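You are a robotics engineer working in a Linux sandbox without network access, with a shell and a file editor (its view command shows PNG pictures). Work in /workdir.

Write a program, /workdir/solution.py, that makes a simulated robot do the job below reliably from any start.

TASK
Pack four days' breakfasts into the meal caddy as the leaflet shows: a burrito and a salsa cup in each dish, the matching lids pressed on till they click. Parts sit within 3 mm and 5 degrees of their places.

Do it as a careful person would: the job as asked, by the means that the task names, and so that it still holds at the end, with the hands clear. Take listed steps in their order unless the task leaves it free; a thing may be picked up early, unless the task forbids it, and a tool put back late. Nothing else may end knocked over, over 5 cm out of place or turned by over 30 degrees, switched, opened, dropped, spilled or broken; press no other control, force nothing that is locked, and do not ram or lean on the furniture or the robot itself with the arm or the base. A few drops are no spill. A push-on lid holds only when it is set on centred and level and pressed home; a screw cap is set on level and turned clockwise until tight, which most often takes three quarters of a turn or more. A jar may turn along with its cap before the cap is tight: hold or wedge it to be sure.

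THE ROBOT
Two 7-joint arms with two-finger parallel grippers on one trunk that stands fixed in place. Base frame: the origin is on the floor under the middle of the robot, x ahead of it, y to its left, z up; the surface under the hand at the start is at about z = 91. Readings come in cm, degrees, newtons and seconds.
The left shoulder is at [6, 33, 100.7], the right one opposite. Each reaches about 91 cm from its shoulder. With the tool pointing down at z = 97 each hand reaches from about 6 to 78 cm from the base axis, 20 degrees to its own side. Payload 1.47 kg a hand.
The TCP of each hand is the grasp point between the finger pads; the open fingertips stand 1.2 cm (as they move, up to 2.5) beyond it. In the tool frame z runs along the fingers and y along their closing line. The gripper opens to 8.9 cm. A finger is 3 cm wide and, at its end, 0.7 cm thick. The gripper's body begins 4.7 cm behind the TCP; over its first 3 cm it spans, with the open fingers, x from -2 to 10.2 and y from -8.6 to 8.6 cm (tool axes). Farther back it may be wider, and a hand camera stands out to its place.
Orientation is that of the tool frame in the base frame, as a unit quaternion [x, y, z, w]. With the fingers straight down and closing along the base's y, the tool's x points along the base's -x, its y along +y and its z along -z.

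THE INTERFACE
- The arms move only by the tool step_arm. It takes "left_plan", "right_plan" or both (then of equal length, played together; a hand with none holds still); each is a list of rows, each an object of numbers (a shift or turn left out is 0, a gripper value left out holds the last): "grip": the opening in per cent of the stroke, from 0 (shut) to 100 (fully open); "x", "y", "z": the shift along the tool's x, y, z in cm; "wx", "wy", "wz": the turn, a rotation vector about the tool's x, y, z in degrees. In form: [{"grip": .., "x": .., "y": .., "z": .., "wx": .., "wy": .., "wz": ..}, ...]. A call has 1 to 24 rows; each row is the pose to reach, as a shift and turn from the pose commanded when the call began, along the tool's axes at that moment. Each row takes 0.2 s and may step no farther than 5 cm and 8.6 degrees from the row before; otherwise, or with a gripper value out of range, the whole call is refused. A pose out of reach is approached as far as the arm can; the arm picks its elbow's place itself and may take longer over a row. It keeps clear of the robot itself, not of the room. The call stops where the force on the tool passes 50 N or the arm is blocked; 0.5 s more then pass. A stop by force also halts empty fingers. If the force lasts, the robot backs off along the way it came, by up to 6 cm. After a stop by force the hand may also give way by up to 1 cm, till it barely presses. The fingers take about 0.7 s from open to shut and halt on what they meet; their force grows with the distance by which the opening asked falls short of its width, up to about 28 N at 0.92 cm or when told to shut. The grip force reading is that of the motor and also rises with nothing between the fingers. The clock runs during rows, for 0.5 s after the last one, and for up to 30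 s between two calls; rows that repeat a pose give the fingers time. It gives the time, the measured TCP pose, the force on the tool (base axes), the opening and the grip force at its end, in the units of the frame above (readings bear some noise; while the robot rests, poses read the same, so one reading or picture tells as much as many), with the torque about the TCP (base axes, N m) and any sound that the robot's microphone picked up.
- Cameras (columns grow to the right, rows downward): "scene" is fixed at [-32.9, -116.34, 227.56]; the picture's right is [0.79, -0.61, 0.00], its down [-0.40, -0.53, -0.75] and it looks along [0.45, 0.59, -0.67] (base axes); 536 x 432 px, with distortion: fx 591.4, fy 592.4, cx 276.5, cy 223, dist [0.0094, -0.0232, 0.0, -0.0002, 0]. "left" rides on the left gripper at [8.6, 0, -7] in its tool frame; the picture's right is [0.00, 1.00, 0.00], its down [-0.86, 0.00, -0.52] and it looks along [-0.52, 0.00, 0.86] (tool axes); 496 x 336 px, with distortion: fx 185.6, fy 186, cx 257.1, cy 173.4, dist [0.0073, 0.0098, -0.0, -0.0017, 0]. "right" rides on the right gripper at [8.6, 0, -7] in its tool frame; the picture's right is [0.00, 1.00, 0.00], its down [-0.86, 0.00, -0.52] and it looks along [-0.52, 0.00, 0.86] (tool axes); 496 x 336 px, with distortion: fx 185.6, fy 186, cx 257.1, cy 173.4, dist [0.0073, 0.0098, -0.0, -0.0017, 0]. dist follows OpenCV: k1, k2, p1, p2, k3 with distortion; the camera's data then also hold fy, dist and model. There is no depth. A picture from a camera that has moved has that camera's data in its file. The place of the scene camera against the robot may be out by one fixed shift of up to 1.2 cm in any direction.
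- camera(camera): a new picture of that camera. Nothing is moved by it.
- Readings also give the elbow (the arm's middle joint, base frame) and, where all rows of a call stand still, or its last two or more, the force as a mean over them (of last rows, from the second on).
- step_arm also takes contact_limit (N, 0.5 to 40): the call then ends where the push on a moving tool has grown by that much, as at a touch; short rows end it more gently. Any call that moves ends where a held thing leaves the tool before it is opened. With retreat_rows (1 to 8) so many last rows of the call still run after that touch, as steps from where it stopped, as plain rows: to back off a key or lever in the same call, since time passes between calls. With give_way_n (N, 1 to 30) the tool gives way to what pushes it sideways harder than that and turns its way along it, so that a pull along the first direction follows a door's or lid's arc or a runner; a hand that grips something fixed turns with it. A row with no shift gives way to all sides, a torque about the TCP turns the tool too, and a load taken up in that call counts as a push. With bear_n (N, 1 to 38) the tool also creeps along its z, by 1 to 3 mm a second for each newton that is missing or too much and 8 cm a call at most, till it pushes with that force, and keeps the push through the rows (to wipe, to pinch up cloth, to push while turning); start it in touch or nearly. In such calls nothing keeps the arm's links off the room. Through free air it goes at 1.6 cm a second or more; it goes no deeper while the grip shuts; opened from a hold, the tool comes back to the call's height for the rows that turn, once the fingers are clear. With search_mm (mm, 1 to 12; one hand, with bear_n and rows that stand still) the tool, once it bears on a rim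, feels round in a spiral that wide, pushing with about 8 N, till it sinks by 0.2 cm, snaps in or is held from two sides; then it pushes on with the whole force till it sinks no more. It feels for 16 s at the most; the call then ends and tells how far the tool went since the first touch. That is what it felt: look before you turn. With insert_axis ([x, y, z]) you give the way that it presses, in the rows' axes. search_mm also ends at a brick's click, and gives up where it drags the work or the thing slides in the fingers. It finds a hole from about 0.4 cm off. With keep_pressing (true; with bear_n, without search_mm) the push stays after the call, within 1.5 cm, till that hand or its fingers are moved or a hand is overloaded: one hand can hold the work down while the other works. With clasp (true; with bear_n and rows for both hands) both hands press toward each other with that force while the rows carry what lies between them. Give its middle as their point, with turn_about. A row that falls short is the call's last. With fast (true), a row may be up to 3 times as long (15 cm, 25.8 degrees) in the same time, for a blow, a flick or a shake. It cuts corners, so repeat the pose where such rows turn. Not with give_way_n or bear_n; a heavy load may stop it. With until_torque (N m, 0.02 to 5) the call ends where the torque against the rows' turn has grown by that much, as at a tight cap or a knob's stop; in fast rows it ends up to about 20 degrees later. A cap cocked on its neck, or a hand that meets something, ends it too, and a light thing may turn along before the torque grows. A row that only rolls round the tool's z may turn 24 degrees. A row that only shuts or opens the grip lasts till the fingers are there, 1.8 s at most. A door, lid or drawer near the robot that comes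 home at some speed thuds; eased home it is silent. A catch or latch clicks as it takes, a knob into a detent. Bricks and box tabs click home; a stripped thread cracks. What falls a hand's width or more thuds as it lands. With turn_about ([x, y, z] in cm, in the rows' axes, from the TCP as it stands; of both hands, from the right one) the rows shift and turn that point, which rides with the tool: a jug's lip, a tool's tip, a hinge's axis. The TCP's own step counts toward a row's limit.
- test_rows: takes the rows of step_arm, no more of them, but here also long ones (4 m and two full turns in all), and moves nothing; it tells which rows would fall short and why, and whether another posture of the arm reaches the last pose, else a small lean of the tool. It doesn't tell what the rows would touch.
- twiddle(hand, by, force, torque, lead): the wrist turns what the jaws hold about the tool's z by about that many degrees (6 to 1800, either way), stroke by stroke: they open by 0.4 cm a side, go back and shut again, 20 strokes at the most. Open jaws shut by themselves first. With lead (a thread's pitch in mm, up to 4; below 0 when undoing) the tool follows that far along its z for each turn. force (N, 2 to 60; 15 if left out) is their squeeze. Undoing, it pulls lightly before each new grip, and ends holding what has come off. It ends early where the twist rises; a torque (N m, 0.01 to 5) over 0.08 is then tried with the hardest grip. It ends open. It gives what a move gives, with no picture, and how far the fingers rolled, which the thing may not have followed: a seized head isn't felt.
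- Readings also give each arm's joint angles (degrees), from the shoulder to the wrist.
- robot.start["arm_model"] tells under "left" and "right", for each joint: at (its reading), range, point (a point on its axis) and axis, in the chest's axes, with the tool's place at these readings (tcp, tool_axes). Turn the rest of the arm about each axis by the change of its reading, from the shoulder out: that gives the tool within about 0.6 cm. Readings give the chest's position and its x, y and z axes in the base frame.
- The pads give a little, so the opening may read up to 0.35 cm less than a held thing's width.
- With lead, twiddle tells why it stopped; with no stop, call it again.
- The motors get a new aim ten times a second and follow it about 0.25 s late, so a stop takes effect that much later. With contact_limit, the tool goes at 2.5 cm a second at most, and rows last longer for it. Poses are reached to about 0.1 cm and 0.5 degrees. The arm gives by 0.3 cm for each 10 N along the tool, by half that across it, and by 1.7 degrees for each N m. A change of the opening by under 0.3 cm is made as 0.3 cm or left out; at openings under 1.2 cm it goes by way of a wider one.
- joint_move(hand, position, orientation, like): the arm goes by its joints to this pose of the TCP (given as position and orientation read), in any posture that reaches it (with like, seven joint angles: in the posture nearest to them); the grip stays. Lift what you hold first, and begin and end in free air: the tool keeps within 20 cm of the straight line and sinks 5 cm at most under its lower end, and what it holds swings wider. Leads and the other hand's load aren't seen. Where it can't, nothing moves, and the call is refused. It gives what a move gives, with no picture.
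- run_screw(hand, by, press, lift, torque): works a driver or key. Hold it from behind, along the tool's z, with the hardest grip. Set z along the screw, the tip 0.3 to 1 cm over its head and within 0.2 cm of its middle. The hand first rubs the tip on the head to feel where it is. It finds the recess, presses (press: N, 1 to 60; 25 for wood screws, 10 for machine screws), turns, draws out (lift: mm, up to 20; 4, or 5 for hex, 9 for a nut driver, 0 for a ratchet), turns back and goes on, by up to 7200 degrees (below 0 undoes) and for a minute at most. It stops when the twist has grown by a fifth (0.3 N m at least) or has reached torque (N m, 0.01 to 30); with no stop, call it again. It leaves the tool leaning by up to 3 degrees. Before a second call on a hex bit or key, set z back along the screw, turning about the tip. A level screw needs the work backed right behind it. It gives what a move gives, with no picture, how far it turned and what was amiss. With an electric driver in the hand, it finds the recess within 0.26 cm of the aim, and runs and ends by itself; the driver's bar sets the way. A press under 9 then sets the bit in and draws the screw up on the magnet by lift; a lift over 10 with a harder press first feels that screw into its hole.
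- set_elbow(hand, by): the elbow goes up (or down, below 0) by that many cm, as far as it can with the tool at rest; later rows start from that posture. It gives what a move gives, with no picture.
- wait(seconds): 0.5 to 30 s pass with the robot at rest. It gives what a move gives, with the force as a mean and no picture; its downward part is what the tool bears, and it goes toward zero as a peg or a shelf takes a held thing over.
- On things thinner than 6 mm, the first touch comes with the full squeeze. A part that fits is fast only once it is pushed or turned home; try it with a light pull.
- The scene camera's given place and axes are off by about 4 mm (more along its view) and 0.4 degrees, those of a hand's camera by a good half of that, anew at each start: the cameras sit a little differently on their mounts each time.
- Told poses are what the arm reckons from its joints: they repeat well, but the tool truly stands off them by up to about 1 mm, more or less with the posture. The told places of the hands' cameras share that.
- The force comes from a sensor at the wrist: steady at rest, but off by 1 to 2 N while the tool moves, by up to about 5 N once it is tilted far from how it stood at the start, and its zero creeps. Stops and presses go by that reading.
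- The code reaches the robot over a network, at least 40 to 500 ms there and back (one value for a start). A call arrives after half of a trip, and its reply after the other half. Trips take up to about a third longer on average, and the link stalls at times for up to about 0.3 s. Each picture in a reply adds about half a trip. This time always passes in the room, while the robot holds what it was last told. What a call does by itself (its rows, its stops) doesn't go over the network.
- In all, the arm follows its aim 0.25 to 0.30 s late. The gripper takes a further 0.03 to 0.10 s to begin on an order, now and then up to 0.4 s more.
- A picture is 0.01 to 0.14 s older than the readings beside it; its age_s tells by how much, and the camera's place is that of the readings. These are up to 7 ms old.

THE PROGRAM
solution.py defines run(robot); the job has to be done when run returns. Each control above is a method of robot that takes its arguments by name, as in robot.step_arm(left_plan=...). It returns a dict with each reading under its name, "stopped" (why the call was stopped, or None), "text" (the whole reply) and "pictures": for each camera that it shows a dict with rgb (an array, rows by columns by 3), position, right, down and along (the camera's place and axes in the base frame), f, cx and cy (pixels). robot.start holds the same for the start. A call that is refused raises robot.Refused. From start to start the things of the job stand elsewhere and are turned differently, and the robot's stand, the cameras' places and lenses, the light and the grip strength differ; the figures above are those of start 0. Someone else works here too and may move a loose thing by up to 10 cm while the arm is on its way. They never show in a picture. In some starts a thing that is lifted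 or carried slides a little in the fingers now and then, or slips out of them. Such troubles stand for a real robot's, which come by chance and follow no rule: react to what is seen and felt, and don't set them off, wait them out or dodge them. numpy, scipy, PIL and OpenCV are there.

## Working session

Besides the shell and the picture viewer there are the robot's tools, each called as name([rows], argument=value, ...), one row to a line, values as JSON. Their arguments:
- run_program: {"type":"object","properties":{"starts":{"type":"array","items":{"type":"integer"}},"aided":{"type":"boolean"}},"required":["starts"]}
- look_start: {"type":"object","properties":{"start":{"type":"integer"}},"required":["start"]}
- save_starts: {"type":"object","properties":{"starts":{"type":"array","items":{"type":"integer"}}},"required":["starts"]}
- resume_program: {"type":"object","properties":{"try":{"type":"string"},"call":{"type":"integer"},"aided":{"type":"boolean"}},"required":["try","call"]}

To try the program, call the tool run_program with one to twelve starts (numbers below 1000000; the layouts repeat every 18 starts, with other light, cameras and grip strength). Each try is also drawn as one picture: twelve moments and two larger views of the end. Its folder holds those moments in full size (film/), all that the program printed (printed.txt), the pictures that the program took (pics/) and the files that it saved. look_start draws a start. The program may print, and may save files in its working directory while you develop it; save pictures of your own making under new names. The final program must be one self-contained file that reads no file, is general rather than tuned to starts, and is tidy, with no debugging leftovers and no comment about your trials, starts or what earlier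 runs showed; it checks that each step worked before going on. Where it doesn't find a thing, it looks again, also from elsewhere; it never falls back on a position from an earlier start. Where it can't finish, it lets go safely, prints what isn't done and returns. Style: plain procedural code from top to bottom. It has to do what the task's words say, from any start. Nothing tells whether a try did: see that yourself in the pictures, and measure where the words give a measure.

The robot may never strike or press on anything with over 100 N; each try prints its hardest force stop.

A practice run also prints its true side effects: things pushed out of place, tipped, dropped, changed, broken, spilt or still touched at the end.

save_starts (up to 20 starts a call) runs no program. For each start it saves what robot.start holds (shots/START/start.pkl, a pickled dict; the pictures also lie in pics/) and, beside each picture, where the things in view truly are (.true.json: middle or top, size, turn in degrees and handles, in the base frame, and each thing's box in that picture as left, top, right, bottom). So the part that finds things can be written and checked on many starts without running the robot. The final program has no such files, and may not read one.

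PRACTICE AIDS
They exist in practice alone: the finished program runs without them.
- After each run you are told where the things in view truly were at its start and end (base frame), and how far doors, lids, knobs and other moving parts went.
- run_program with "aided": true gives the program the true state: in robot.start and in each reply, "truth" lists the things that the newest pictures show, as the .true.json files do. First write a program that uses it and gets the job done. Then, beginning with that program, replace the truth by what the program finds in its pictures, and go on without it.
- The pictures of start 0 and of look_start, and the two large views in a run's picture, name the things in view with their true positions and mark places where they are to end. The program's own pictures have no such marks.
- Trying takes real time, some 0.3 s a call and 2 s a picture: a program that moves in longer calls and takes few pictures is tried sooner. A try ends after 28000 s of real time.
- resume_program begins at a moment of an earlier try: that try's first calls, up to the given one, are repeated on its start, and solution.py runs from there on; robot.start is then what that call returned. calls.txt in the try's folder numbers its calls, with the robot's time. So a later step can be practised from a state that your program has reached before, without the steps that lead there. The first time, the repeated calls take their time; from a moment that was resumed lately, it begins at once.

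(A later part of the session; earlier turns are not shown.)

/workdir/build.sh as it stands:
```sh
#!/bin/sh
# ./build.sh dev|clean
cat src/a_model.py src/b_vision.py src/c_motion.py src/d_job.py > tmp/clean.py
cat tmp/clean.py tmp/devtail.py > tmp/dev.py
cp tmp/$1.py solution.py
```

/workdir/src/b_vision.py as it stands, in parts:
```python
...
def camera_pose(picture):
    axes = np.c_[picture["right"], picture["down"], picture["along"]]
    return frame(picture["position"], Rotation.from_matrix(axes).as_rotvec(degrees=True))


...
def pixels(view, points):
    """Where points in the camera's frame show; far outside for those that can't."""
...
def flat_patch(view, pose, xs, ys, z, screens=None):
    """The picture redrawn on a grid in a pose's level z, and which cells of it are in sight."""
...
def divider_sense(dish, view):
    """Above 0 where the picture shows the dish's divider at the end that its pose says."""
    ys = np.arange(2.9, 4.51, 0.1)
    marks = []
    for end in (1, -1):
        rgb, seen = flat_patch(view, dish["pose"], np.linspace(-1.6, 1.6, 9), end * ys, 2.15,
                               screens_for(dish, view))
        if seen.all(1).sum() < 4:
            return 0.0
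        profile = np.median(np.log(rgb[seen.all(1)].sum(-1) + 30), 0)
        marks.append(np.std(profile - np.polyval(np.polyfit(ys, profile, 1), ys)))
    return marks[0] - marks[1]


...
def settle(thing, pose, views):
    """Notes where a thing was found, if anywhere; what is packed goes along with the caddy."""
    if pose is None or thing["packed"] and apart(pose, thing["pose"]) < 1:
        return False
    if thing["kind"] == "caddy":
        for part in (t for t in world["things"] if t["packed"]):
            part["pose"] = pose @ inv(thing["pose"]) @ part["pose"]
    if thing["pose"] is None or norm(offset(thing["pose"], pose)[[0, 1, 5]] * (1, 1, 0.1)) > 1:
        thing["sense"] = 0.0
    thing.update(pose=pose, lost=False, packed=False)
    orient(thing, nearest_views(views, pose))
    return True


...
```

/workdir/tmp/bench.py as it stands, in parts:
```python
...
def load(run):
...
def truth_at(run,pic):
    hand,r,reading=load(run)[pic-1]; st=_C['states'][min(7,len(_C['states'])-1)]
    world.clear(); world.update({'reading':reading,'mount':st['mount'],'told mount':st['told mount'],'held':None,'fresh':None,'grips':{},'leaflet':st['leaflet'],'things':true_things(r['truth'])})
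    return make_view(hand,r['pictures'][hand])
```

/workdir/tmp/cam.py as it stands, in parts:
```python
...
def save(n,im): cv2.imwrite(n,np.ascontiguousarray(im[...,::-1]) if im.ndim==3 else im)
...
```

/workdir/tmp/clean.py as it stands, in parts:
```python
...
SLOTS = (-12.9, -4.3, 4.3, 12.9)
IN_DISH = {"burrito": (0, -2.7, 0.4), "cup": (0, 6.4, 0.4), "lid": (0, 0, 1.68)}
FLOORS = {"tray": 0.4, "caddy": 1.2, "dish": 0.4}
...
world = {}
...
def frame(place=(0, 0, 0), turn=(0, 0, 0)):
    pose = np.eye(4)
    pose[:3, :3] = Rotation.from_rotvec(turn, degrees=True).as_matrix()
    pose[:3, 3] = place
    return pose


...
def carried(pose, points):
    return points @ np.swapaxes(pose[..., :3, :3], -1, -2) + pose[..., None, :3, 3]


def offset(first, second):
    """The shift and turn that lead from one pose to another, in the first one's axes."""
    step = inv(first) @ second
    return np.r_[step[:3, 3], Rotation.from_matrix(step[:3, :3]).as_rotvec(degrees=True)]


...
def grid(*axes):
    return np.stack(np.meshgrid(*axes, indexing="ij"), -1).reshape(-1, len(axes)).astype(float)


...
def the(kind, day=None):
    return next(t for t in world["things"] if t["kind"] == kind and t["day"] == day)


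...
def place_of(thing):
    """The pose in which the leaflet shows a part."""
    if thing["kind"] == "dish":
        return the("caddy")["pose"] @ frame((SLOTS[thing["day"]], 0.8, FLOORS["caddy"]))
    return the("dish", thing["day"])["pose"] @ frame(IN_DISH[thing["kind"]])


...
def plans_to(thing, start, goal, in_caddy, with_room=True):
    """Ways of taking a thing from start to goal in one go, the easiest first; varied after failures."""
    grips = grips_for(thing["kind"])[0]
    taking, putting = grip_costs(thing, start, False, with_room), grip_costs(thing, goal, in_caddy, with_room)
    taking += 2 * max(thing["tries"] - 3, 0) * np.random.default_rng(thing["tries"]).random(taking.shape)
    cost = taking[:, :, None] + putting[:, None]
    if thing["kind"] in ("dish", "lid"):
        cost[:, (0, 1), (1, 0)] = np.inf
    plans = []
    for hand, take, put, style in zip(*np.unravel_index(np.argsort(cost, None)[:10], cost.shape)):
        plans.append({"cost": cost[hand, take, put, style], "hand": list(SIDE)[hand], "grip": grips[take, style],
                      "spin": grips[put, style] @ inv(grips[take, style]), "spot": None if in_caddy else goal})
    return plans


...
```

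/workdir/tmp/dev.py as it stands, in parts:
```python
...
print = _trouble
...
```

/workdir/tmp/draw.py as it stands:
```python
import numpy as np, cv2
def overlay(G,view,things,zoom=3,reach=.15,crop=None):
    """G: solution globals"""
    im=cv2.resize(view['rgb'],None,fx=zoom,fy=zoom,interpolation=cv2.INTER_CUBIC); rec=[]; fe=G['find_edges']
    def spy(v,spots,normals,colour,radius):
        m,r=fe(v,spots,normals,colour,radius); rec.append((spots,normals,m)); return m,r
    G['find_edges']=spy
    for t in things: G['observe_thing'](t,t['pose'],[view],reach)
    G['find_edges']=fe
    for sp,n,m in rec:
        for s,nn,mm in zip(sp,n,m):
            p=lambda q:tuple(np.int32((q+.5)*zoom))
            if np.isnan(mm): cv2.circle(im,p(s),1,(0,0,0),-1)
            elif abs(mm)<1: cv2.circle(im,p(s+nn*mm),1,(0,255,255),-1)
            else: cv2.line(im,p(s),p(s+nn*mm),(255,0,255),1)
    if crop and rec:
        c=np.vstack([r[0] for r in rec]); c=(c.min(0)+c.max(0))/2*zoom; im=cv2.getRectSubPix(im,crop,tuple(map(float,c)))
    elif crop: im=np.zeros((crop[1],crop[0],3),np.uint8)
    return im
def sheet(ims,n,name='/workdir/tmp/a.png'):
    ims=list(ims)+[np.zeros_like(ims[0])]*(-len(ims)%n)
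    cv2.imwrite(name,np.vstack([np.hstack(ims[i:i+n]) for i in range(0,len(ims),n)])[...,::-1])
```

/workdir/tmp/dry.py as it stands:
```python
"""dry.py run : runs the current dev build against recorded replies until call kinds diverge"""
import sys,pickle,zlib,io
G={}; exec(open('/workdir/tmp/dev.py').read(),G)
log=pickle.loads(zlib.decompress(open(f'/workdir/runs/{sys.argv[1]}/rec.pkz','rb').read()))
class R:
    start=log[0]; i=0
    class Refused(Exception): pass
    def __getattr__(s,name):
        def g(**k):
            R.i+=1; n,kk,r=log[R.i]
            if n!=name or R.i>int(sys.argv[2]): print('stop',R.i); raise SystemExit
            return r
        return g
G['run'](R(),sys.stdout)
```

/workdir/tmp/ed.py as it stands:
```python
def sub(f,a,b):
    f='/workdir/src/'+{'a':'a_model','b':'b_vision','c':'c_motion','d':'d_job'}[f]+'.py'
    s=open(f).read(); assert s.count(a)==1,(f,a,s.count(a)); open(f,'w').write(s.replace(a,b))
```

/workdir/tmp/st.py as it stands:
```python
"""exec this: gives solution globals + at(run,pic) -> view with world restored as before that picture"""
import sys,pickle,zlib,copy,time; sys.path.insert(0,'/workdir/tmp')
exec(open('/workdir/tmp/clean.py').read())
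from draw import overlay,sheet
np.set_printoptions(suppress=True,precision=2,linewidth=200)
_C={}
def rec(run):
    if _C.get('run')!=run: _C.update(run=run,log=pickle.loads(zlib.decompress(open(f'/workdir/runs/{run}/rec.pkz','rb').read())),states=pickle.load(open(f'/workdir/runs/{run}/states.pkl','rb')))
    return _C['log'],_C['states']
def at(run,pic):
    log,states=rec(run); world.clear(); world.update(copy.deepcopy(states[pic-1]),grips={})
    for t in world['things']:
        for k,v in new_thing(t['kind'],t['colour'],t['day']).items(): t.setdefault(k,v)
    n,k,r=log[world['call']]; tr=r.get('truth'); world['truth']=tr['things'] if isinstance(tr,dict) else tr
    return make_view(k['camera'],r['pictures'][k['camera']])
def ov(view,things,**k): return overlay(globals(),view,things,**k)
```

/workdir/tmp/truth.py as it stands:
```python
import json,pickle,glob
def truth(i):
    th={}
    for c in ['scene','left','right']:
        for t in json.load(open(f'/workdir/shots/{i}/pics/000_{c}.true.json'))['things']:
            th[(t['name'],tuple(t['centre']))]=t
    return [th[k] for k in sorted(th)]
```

run_program(starts=[0], aided=true)

```text
start 0: the program crashed; ended at 52 s after 23 calls; force stops 0; side effects: none; picture: runs/011_start0/film.png
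truly, at the start (base frame, cm): meal caddy middle [43.2, 4.0, 93.2], turned -88.0 degrees; red burrito dish middle [58.7, 44.3, 92.1], turned -89.0 degrees; yellow burrito dish middle [57.8, 29.1, 92.1], turned -95.0 degrees; green burrito dish middle [66.4, 56.6, 92.1], turned 90.0 degrees; blue burrito dish middle [58.0, 37.2, 92.1], turned -90.0 degrees; chilled burrito middle [37.3, 56.6, 93.2], turned 6.0 degrees; chilled burrito middle [37.7, 49.3, 93.2], turned 2.0 degrees; chilled burrito middle [38.2, 42.0, 93.2], turned 5.0 degrees; chilled burrito middle [38.7, 34.7, 93.2], turned 3.0 degrees; red salsa cup middle [33.3, -28.4, 92.7], turned -171.0 degrees; green salsa cup middle [32.9, -36.9, 92.7], turned -164.0 degrees; red salsa cup middle [37.9, -52.3, 92.7], turned 163.0 degrees; green salsa cup middle [39.9, -20.0, 92.7], turned 151.0 degrees; red dome lid middle [49.9, -31.9, 92.7], turned -84.0 degrees; yellow dome lid middle [59.1, -51.2, 92.7], turned -89.0 degrees; green dome lid middle [62.3, -22.9, 92.7], turned -91.0 degrees
truly, at the end (base frame, cm): meal caddy middle [43.2, 4.0, 93.2], turned -88.0 degrees; red burrito dish middle [58.7, 44.3, 92.1], turned -89.0 degrees; yellow burrito dish middle [57.8, 29.1, 92.1], turned -95.0 degrees; green burrito dish middle [66.4, 56.6, 92.1], turned 90.0 degrees; blue burrito dish middle [58.0, 37.2, 92.1], turned -90.0 degrees; chilled burrito middle [37.3, 56.6, 93.2], turned 6.0 degrees; chilled burrito middle [37.7, 49.3, 93.2], turned 2.0 degrees; chilled burrito middle [38.2, 42.0, 93.2], turned 5.0 degrees; chilled burrito middle [38.7, 34.7, 93.2], turned 3.0 degrees; red salsa cup middle [33.3, -28.4, 92.7], turned -171.0 degrees; green salsa cup middle [32.9, -36.9, 92.7], turned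 -164.0 degrees; red salsa cup middle [37.9, -52.3, 92.7], turned 163.0 degrees; green salsa cup middle [39.9, -20.0, 92.7], turned 151.0 degrees; red dome lid middle [49.9, -31.9, 92.7], turned -84.0 degrees; yellow dome lid middle [59.1, -51.2, 92.7], turned -89.0 degrees; green dome lid middle [62.3, -22.9, 92.7], turned -91.0 degrees
only a look at the leaflet
```

```bash
cd /workdir && ./build.sh dev; cat > tmp/x.py <<'E'
exec(open('tmp/st.py').read())
pics=pickle.load(open('runs/011_start0/pics.pkl','rb'))
L=frame((68,0,91),(0,-60,0)); us=np.arange(14,1,-.015); ys=np.arange(-3,-20,-.015); ims=[]
for p in pics[:7]:
    pts=carried(L,grid(us,ys,[0])); sp=pixels(p,carried(inv(camera_pose(p)),pts)).reshape(len(us),len(ys),2)
    ims.append(cv2.remap(p['rgb'].astype(np.float32),sp.astype(np.float32),None,cv2.INTER_CUBIC))
out=[ims[0]]
for im in ims[1:]:
    W=np.eye(3,dtype=np.float32); m=(im.mean(-1)>45).astype(np.uint8); m=cv2.erode(m,np.ones((25,25))); m[:150]=0
    for s in (15,7,3): _,W=cv2.findTransformECC(cv2.GaussianBlur(ims[0].mean(-1),(0,0),s),cv2.GaussianBlur(im.mean(-1),(0,0),s),W,cv2.MOTION_HOMOGRAPHY,(3,60,1e-5),m,1)
    out.append(cv2.warpPerspective(im,W,im.shape[1::-1],flags=cv2.INTER_LINEAR+cv2.WARP_INVERSE_MAP))
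a=np.median(out,0); a=a+1.2*(a-cv2.GaussianBlur(a,(0,0),5)); np.save('tmp/leaf.npy',a)
sheet([np.clip(a*1.35,0,255).astype(np.uint8)],1)
E
python3 tmp/x.py
```

```text
(no output)
```

View /workdir/tmp/a.png

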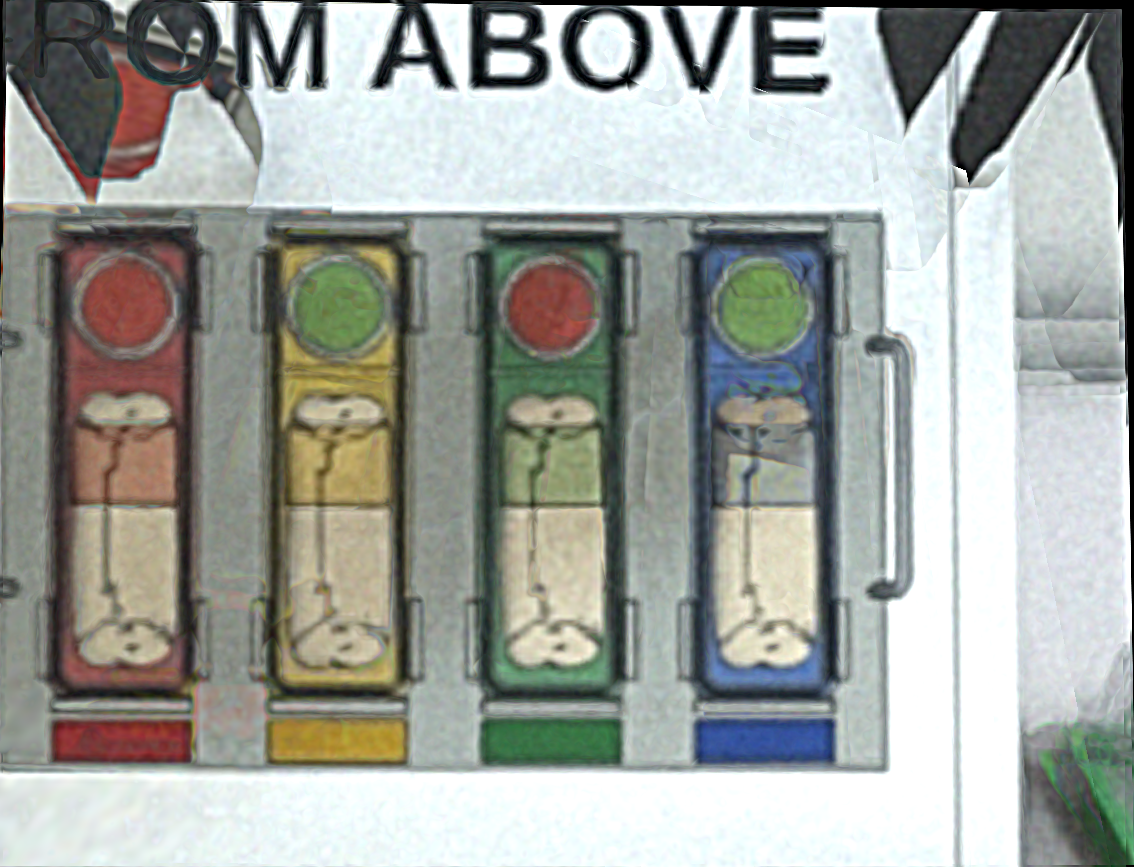

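```bash
cd /workdir && cat > tmp/x.py <<'E'
exec(open('tmp/st.py').read())
from truth import truth
from scipy.signal import find_peaks
a=np.load('tmp/leaf.npy')
for x in (340,552):
    p=a[:,x-14:x+14].mean((1,2)); i=find_peaks(-p,prominence=4)[0]; print(i[i>200])
for x in (448,660):
    p=a[:,x-8:x+8].mean((1,2)); i=find_peaks(-p,prominence=8)[0]; print(i[i>200])
for s in range(18):
    T=truth(s); print(s,' | '.join(k[:3]+' '+' '.join('%4d'%x['yaw'] for x in T if x['name'].endswith(k)) for k in ('caddy','dish','burrito','cup','lid')))
E
python3 tmp/x.py
```

```text
[217 238 265 294 350 365 377 396 414 429 441 504 529 561 589 611 616 628 648 666 692 713 719 748 762]
[217 239 268 303 326 345 365 377 394 414 428 446 466 503 520 588 609 623 647 668 694 722 758 793 855]
[216 344 767]
[219 320 393 476 702 766]
0 cad  -88 | dis  -90   90  -89  -95 | bur    6    2    5    3 | cup -164  151 -171  163 | lid  -91  -84  -89
1 cad  -92 | dis  -88  121 -100  -94 | bur    9    5    8    6 | cup  135 -132  173  -32 | lid  -87  -91  -85
2 cad  -80 | dis  -96   77  -99  -90 | bur    2   -1    1   -2 | cup  -32  -57 -177   23 | lid  -89  -93  -97
3 cad  -84 | dis  -86   78   86  -94 | bur   -3   -1   -4    0 | cup  -94  -35   97  -43 | lid  -90  -87   96
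4 cad -175 | dis  -94   60  -88  -98 | bur   -3   -1   -4    0 | cup  -56  -80 -104  177 | lid  -88  -95 -103
5 cad  -87 | dis  -92   43  -88  -90 | bur   -4   -2   -5   -1 | cup   -3 -145  -72 -158 | lid  -90  -96  -92
6 cad  -94 | dis  -90  -55  -91  -87 | bur    1   -2    2   -1 | cup   61  102 -115  -21 | lid  -90  -93  -98
7 cad -100 | dis  -90  103  -93  -88 | bur   -3   -1   -4    0 | cup  -99 -168  -33   63 | lid  -85  -87  -91
8 cad  -90 | dis  -95    2  -95    3 | bur   -7   -4   -7   -3 | cup   81  -87   50 -156 | lid   95  -88  -90
9 cad  -92 | dis  -90  -74  -96  -85 | bur   -1    1   -2    2 | cup  -31  -16   30  176 | lid   94  -94   96
10 cad    2 | dis  -90 -145  -90  -92 | bur    2   -1    1   -2 | cup  116    0  -29  -60 | lid  -94  -90  -76
11 cad  -98 | dis  -89 -148   81  -89 | bur   -3   -1   -4    0 | cup -109  -56   67  133 | lid  -88  -91   80
12 cad  -93 | dis  -87  176  -79  -90 | bur    3   -1    2    0 | cup  124   15 -116  107 | lid  -92  -92  -96
13 cad  -88 | dis  -87   52  -90  -89 | bur   -8   -6   -9   -5 | cup  -52  -59 -108 -140 | lid  -91  -86  -66
14 cad  -95 | dis  -88  174  -85  -92 | bur   -4   -2   -5   -1 | cup  133  100  -14  -10 | lid  -85  -90   80
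15 cad  -95 | dis  -90   69  -95  -90 | bur   -2   -3    1   -1 | cup  -48 -173 -154  -44 | lid  -89  -94   64
16 cad  -93 | dis  -60  -90 -109   95 | bur    5    1    4    2 | cup -129 -156  -90   87 | lid  -90  -95  -68
17 cad  -89 | dis  -93 -109  -80  -89 | bur    6    2    5    3 | cup  -17   46 -147 -103 | lid  -91  -83  -95
```

```bash
cd /workdir && cat > tmp/x.py <<'E'
exec(open('tmp/st.py').read())
ims=[]
for run,pic in (('010_start29',46),):
    v=at(run,pic); c=the('caddy')['pose']
    rgb,seen=flat_patch(v,c,np.arange(-19,19,.04),np.arange(11.5,-11.5,-.04),4.5)
    ims.append(np.clip(rgb.transpose(1,0,2),0,255).astype(np.uint8))
sheet(ims,1)
E
python3 tmp/x.py
```

```text
Traceback (most recent call last):
  File "/workdir/tmp/x.py", line 4, in <module>
    v=at(run,pic); c=the('caddy')['pose']
  File "<string>", line 15, in at
  File "<string>", line 258, in make_view
  File "<string>", line 248, in locate
KeyError: 'offsets'
```

View /workdir/tmp/a.png

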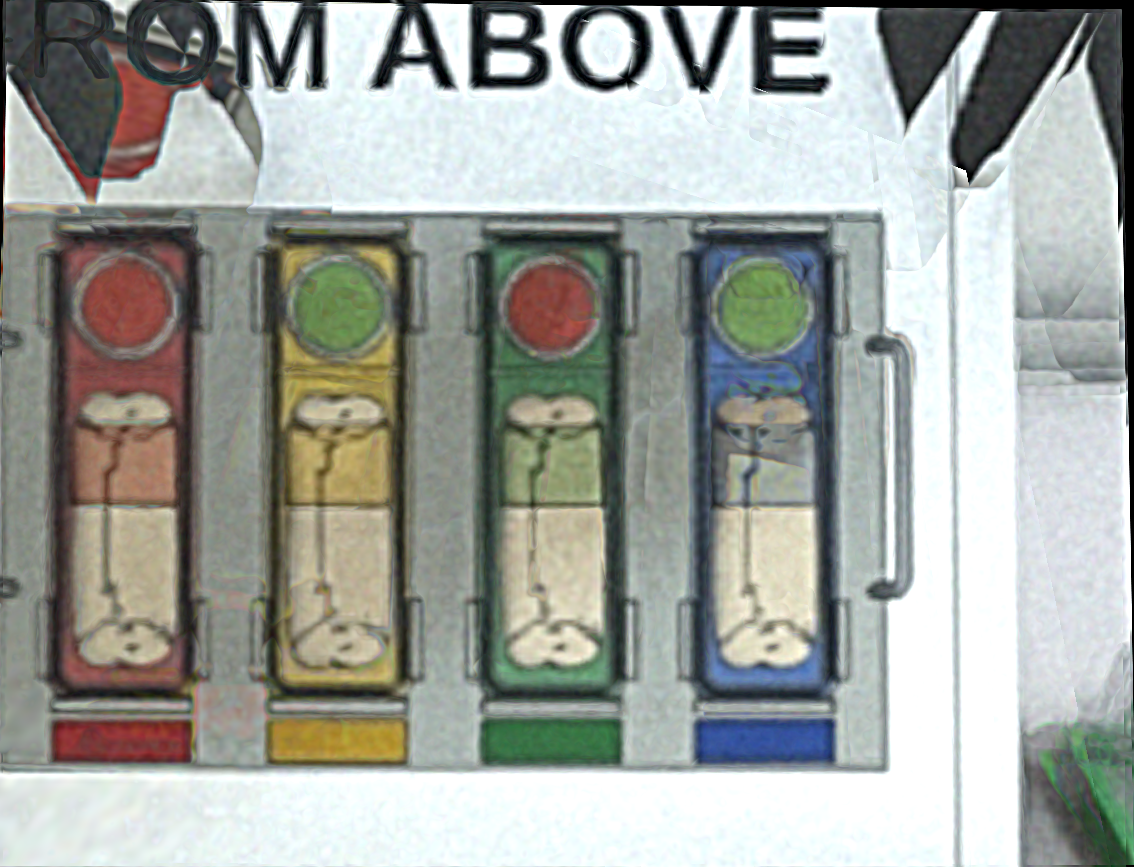

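```bash
cd /workdir && sed -i "s/    for t in world\['things'\]:$/    world.setdefault('offsets',{h:[] for h in SIDE})\n    for t in world['things']:/" tmp/st.py && sed -i "s/'held':None,'fresh'/'offsets':{h:[] for h in SIDE},'held':None,'fresh'/" tmp/bench.py && python3 tmp/x.py && echo ok
```

```text
ok
```

View /workdir/tmp/a.png

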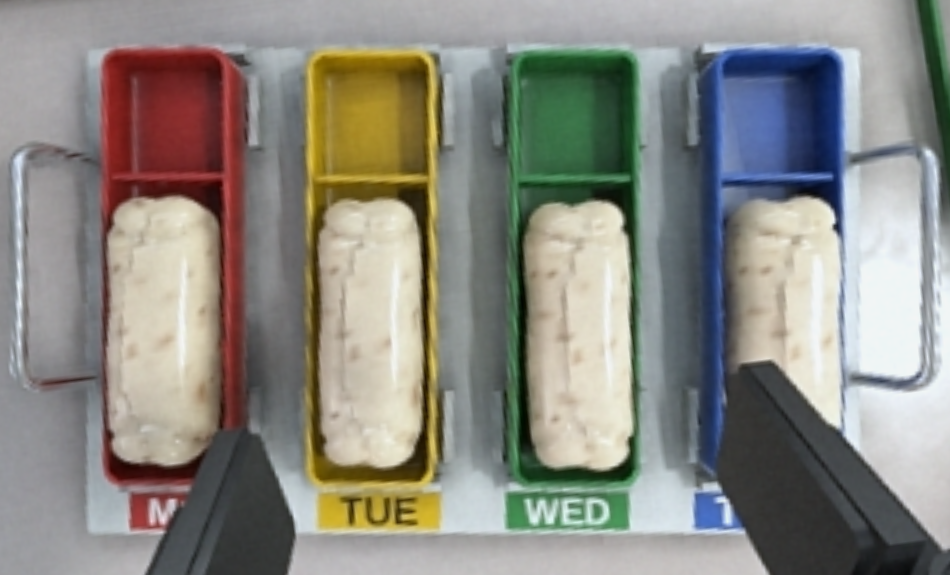

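```bash
cd /workdir && python3 - <<'E'
exec(open('/workdir/tmp/ed.py').read())
sub('a','"burrito": (0, -2.7, 0.4), "cup": (0, 6.4, 0.4)','"burrito": (0, -2.65, 0.4), "cup": (0, 6.48, 0.4)')
sub('a','frame((SLOTS[thing["day"]], 0.8, FLOORS["caddy"]))','frame((SLOTS[thing["day"]], 0.92, FLOORS["caddy"]))')
sub('b','''    if thing["pose"] is None or norm(offset(thing["pose"], pose)[[0, 1, 5]]''','''    ahead = (1, 0, 0) if thing["pose"] is None else thing["pose"][:3, 1]
    if thing["kind"] == "burrito" and pose[:3, 1] @ ahead < 0:
        pose = pose @ frame(turn=(0, 0, 180))
    if thing["pose"] is None or norm(offset(thing["pose"], pose)[[0, 1, 5]]''')
sub('c','''    if thing["kind"] in ("dish", "lid"):
        cost[:, (0, 1), (1, 0)] = np.inf
''','''    if thing["kind"] != "cup":
        cost[:, (0, 1), (1, 0)] += 9 if thing["kind"] == "burrito" else np.inf
''')
sub('b','ys = np.arange(2.9, 4.51, 0.1)','ys = np.arange(3, 4.61, 0.1)')
E
./build.sh dev; python3 tmp/dry.py 010_start29 18 | cut -c1-150 | grep "dish\|burr"
```

```text
  16.5 find MON dish True (76.43 45.82 0.00 y80.9 t0.0) 0.90 s0.32 est-true [-0.17  0.02  0.  ] dyaw -0.1 tilt 0
  16.5 find TUE dish True (63.45 28.72 -0.00 y-88.3 t0.0) 0.87 s0.62 est-true [-0.05 -0.08 -0.  ] dyaw 0.7 tilt 0
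  16.5 find WED dish True (71.57 63.97 -0.00 y-147.5 t0.0) 0.91 s0.38 est-true [-0.13 -0.03 -0.  ] dyaw 0.5 tilt 0
  16.5 find THU dish True (62.90 36.76 0.00 y-88.5 t0.0) 0.90 s0.55 est-true [-0.1  -0.04  0.  ] dyaw 0.5 tilt 0
  16.5 find MON burrito True (43.52 43.04 0.40 y-90.7 t0.0) 0.87 s0.00 est-true [-0.08 -0.06  0.  ] dyaw 0.3 tilt 0
  16.5 find TUE burrito True (43.76 50.38 0.40 y-93.6 t0.0) 0.87 s0.00 est-true [-0.14 -0.02  0.  ] dyaw 0.4 tilt 0
  16.5 find WED burrito True (43.28 35.73 0.40 y-93.0 t0.0) 0.85 s0.00 est-true [-0.12 -0.07  0.  ] dyaw -0.0 tilt 0
  16.5 find THU burrito True (44.01 57.67 0.40 y-89.4 t0.0) 0.87 s0.00 est-true [-0.09 -0.03  0.  ] dyaw 0.6 tilt 0
  30.9 PLAN TUE dish try 1 left cost 0.2 take (63.53 28.82 2.84 y-178.5 t0.0) put (57.77 6.65 4.04 y172.5 t0.0) 
  33.6   follow TUE dish [-0.01 -0.06  0.03] 0.96 est-true [-0.02  0.03  0.  ] dyaw 0.5 tilt 0
```

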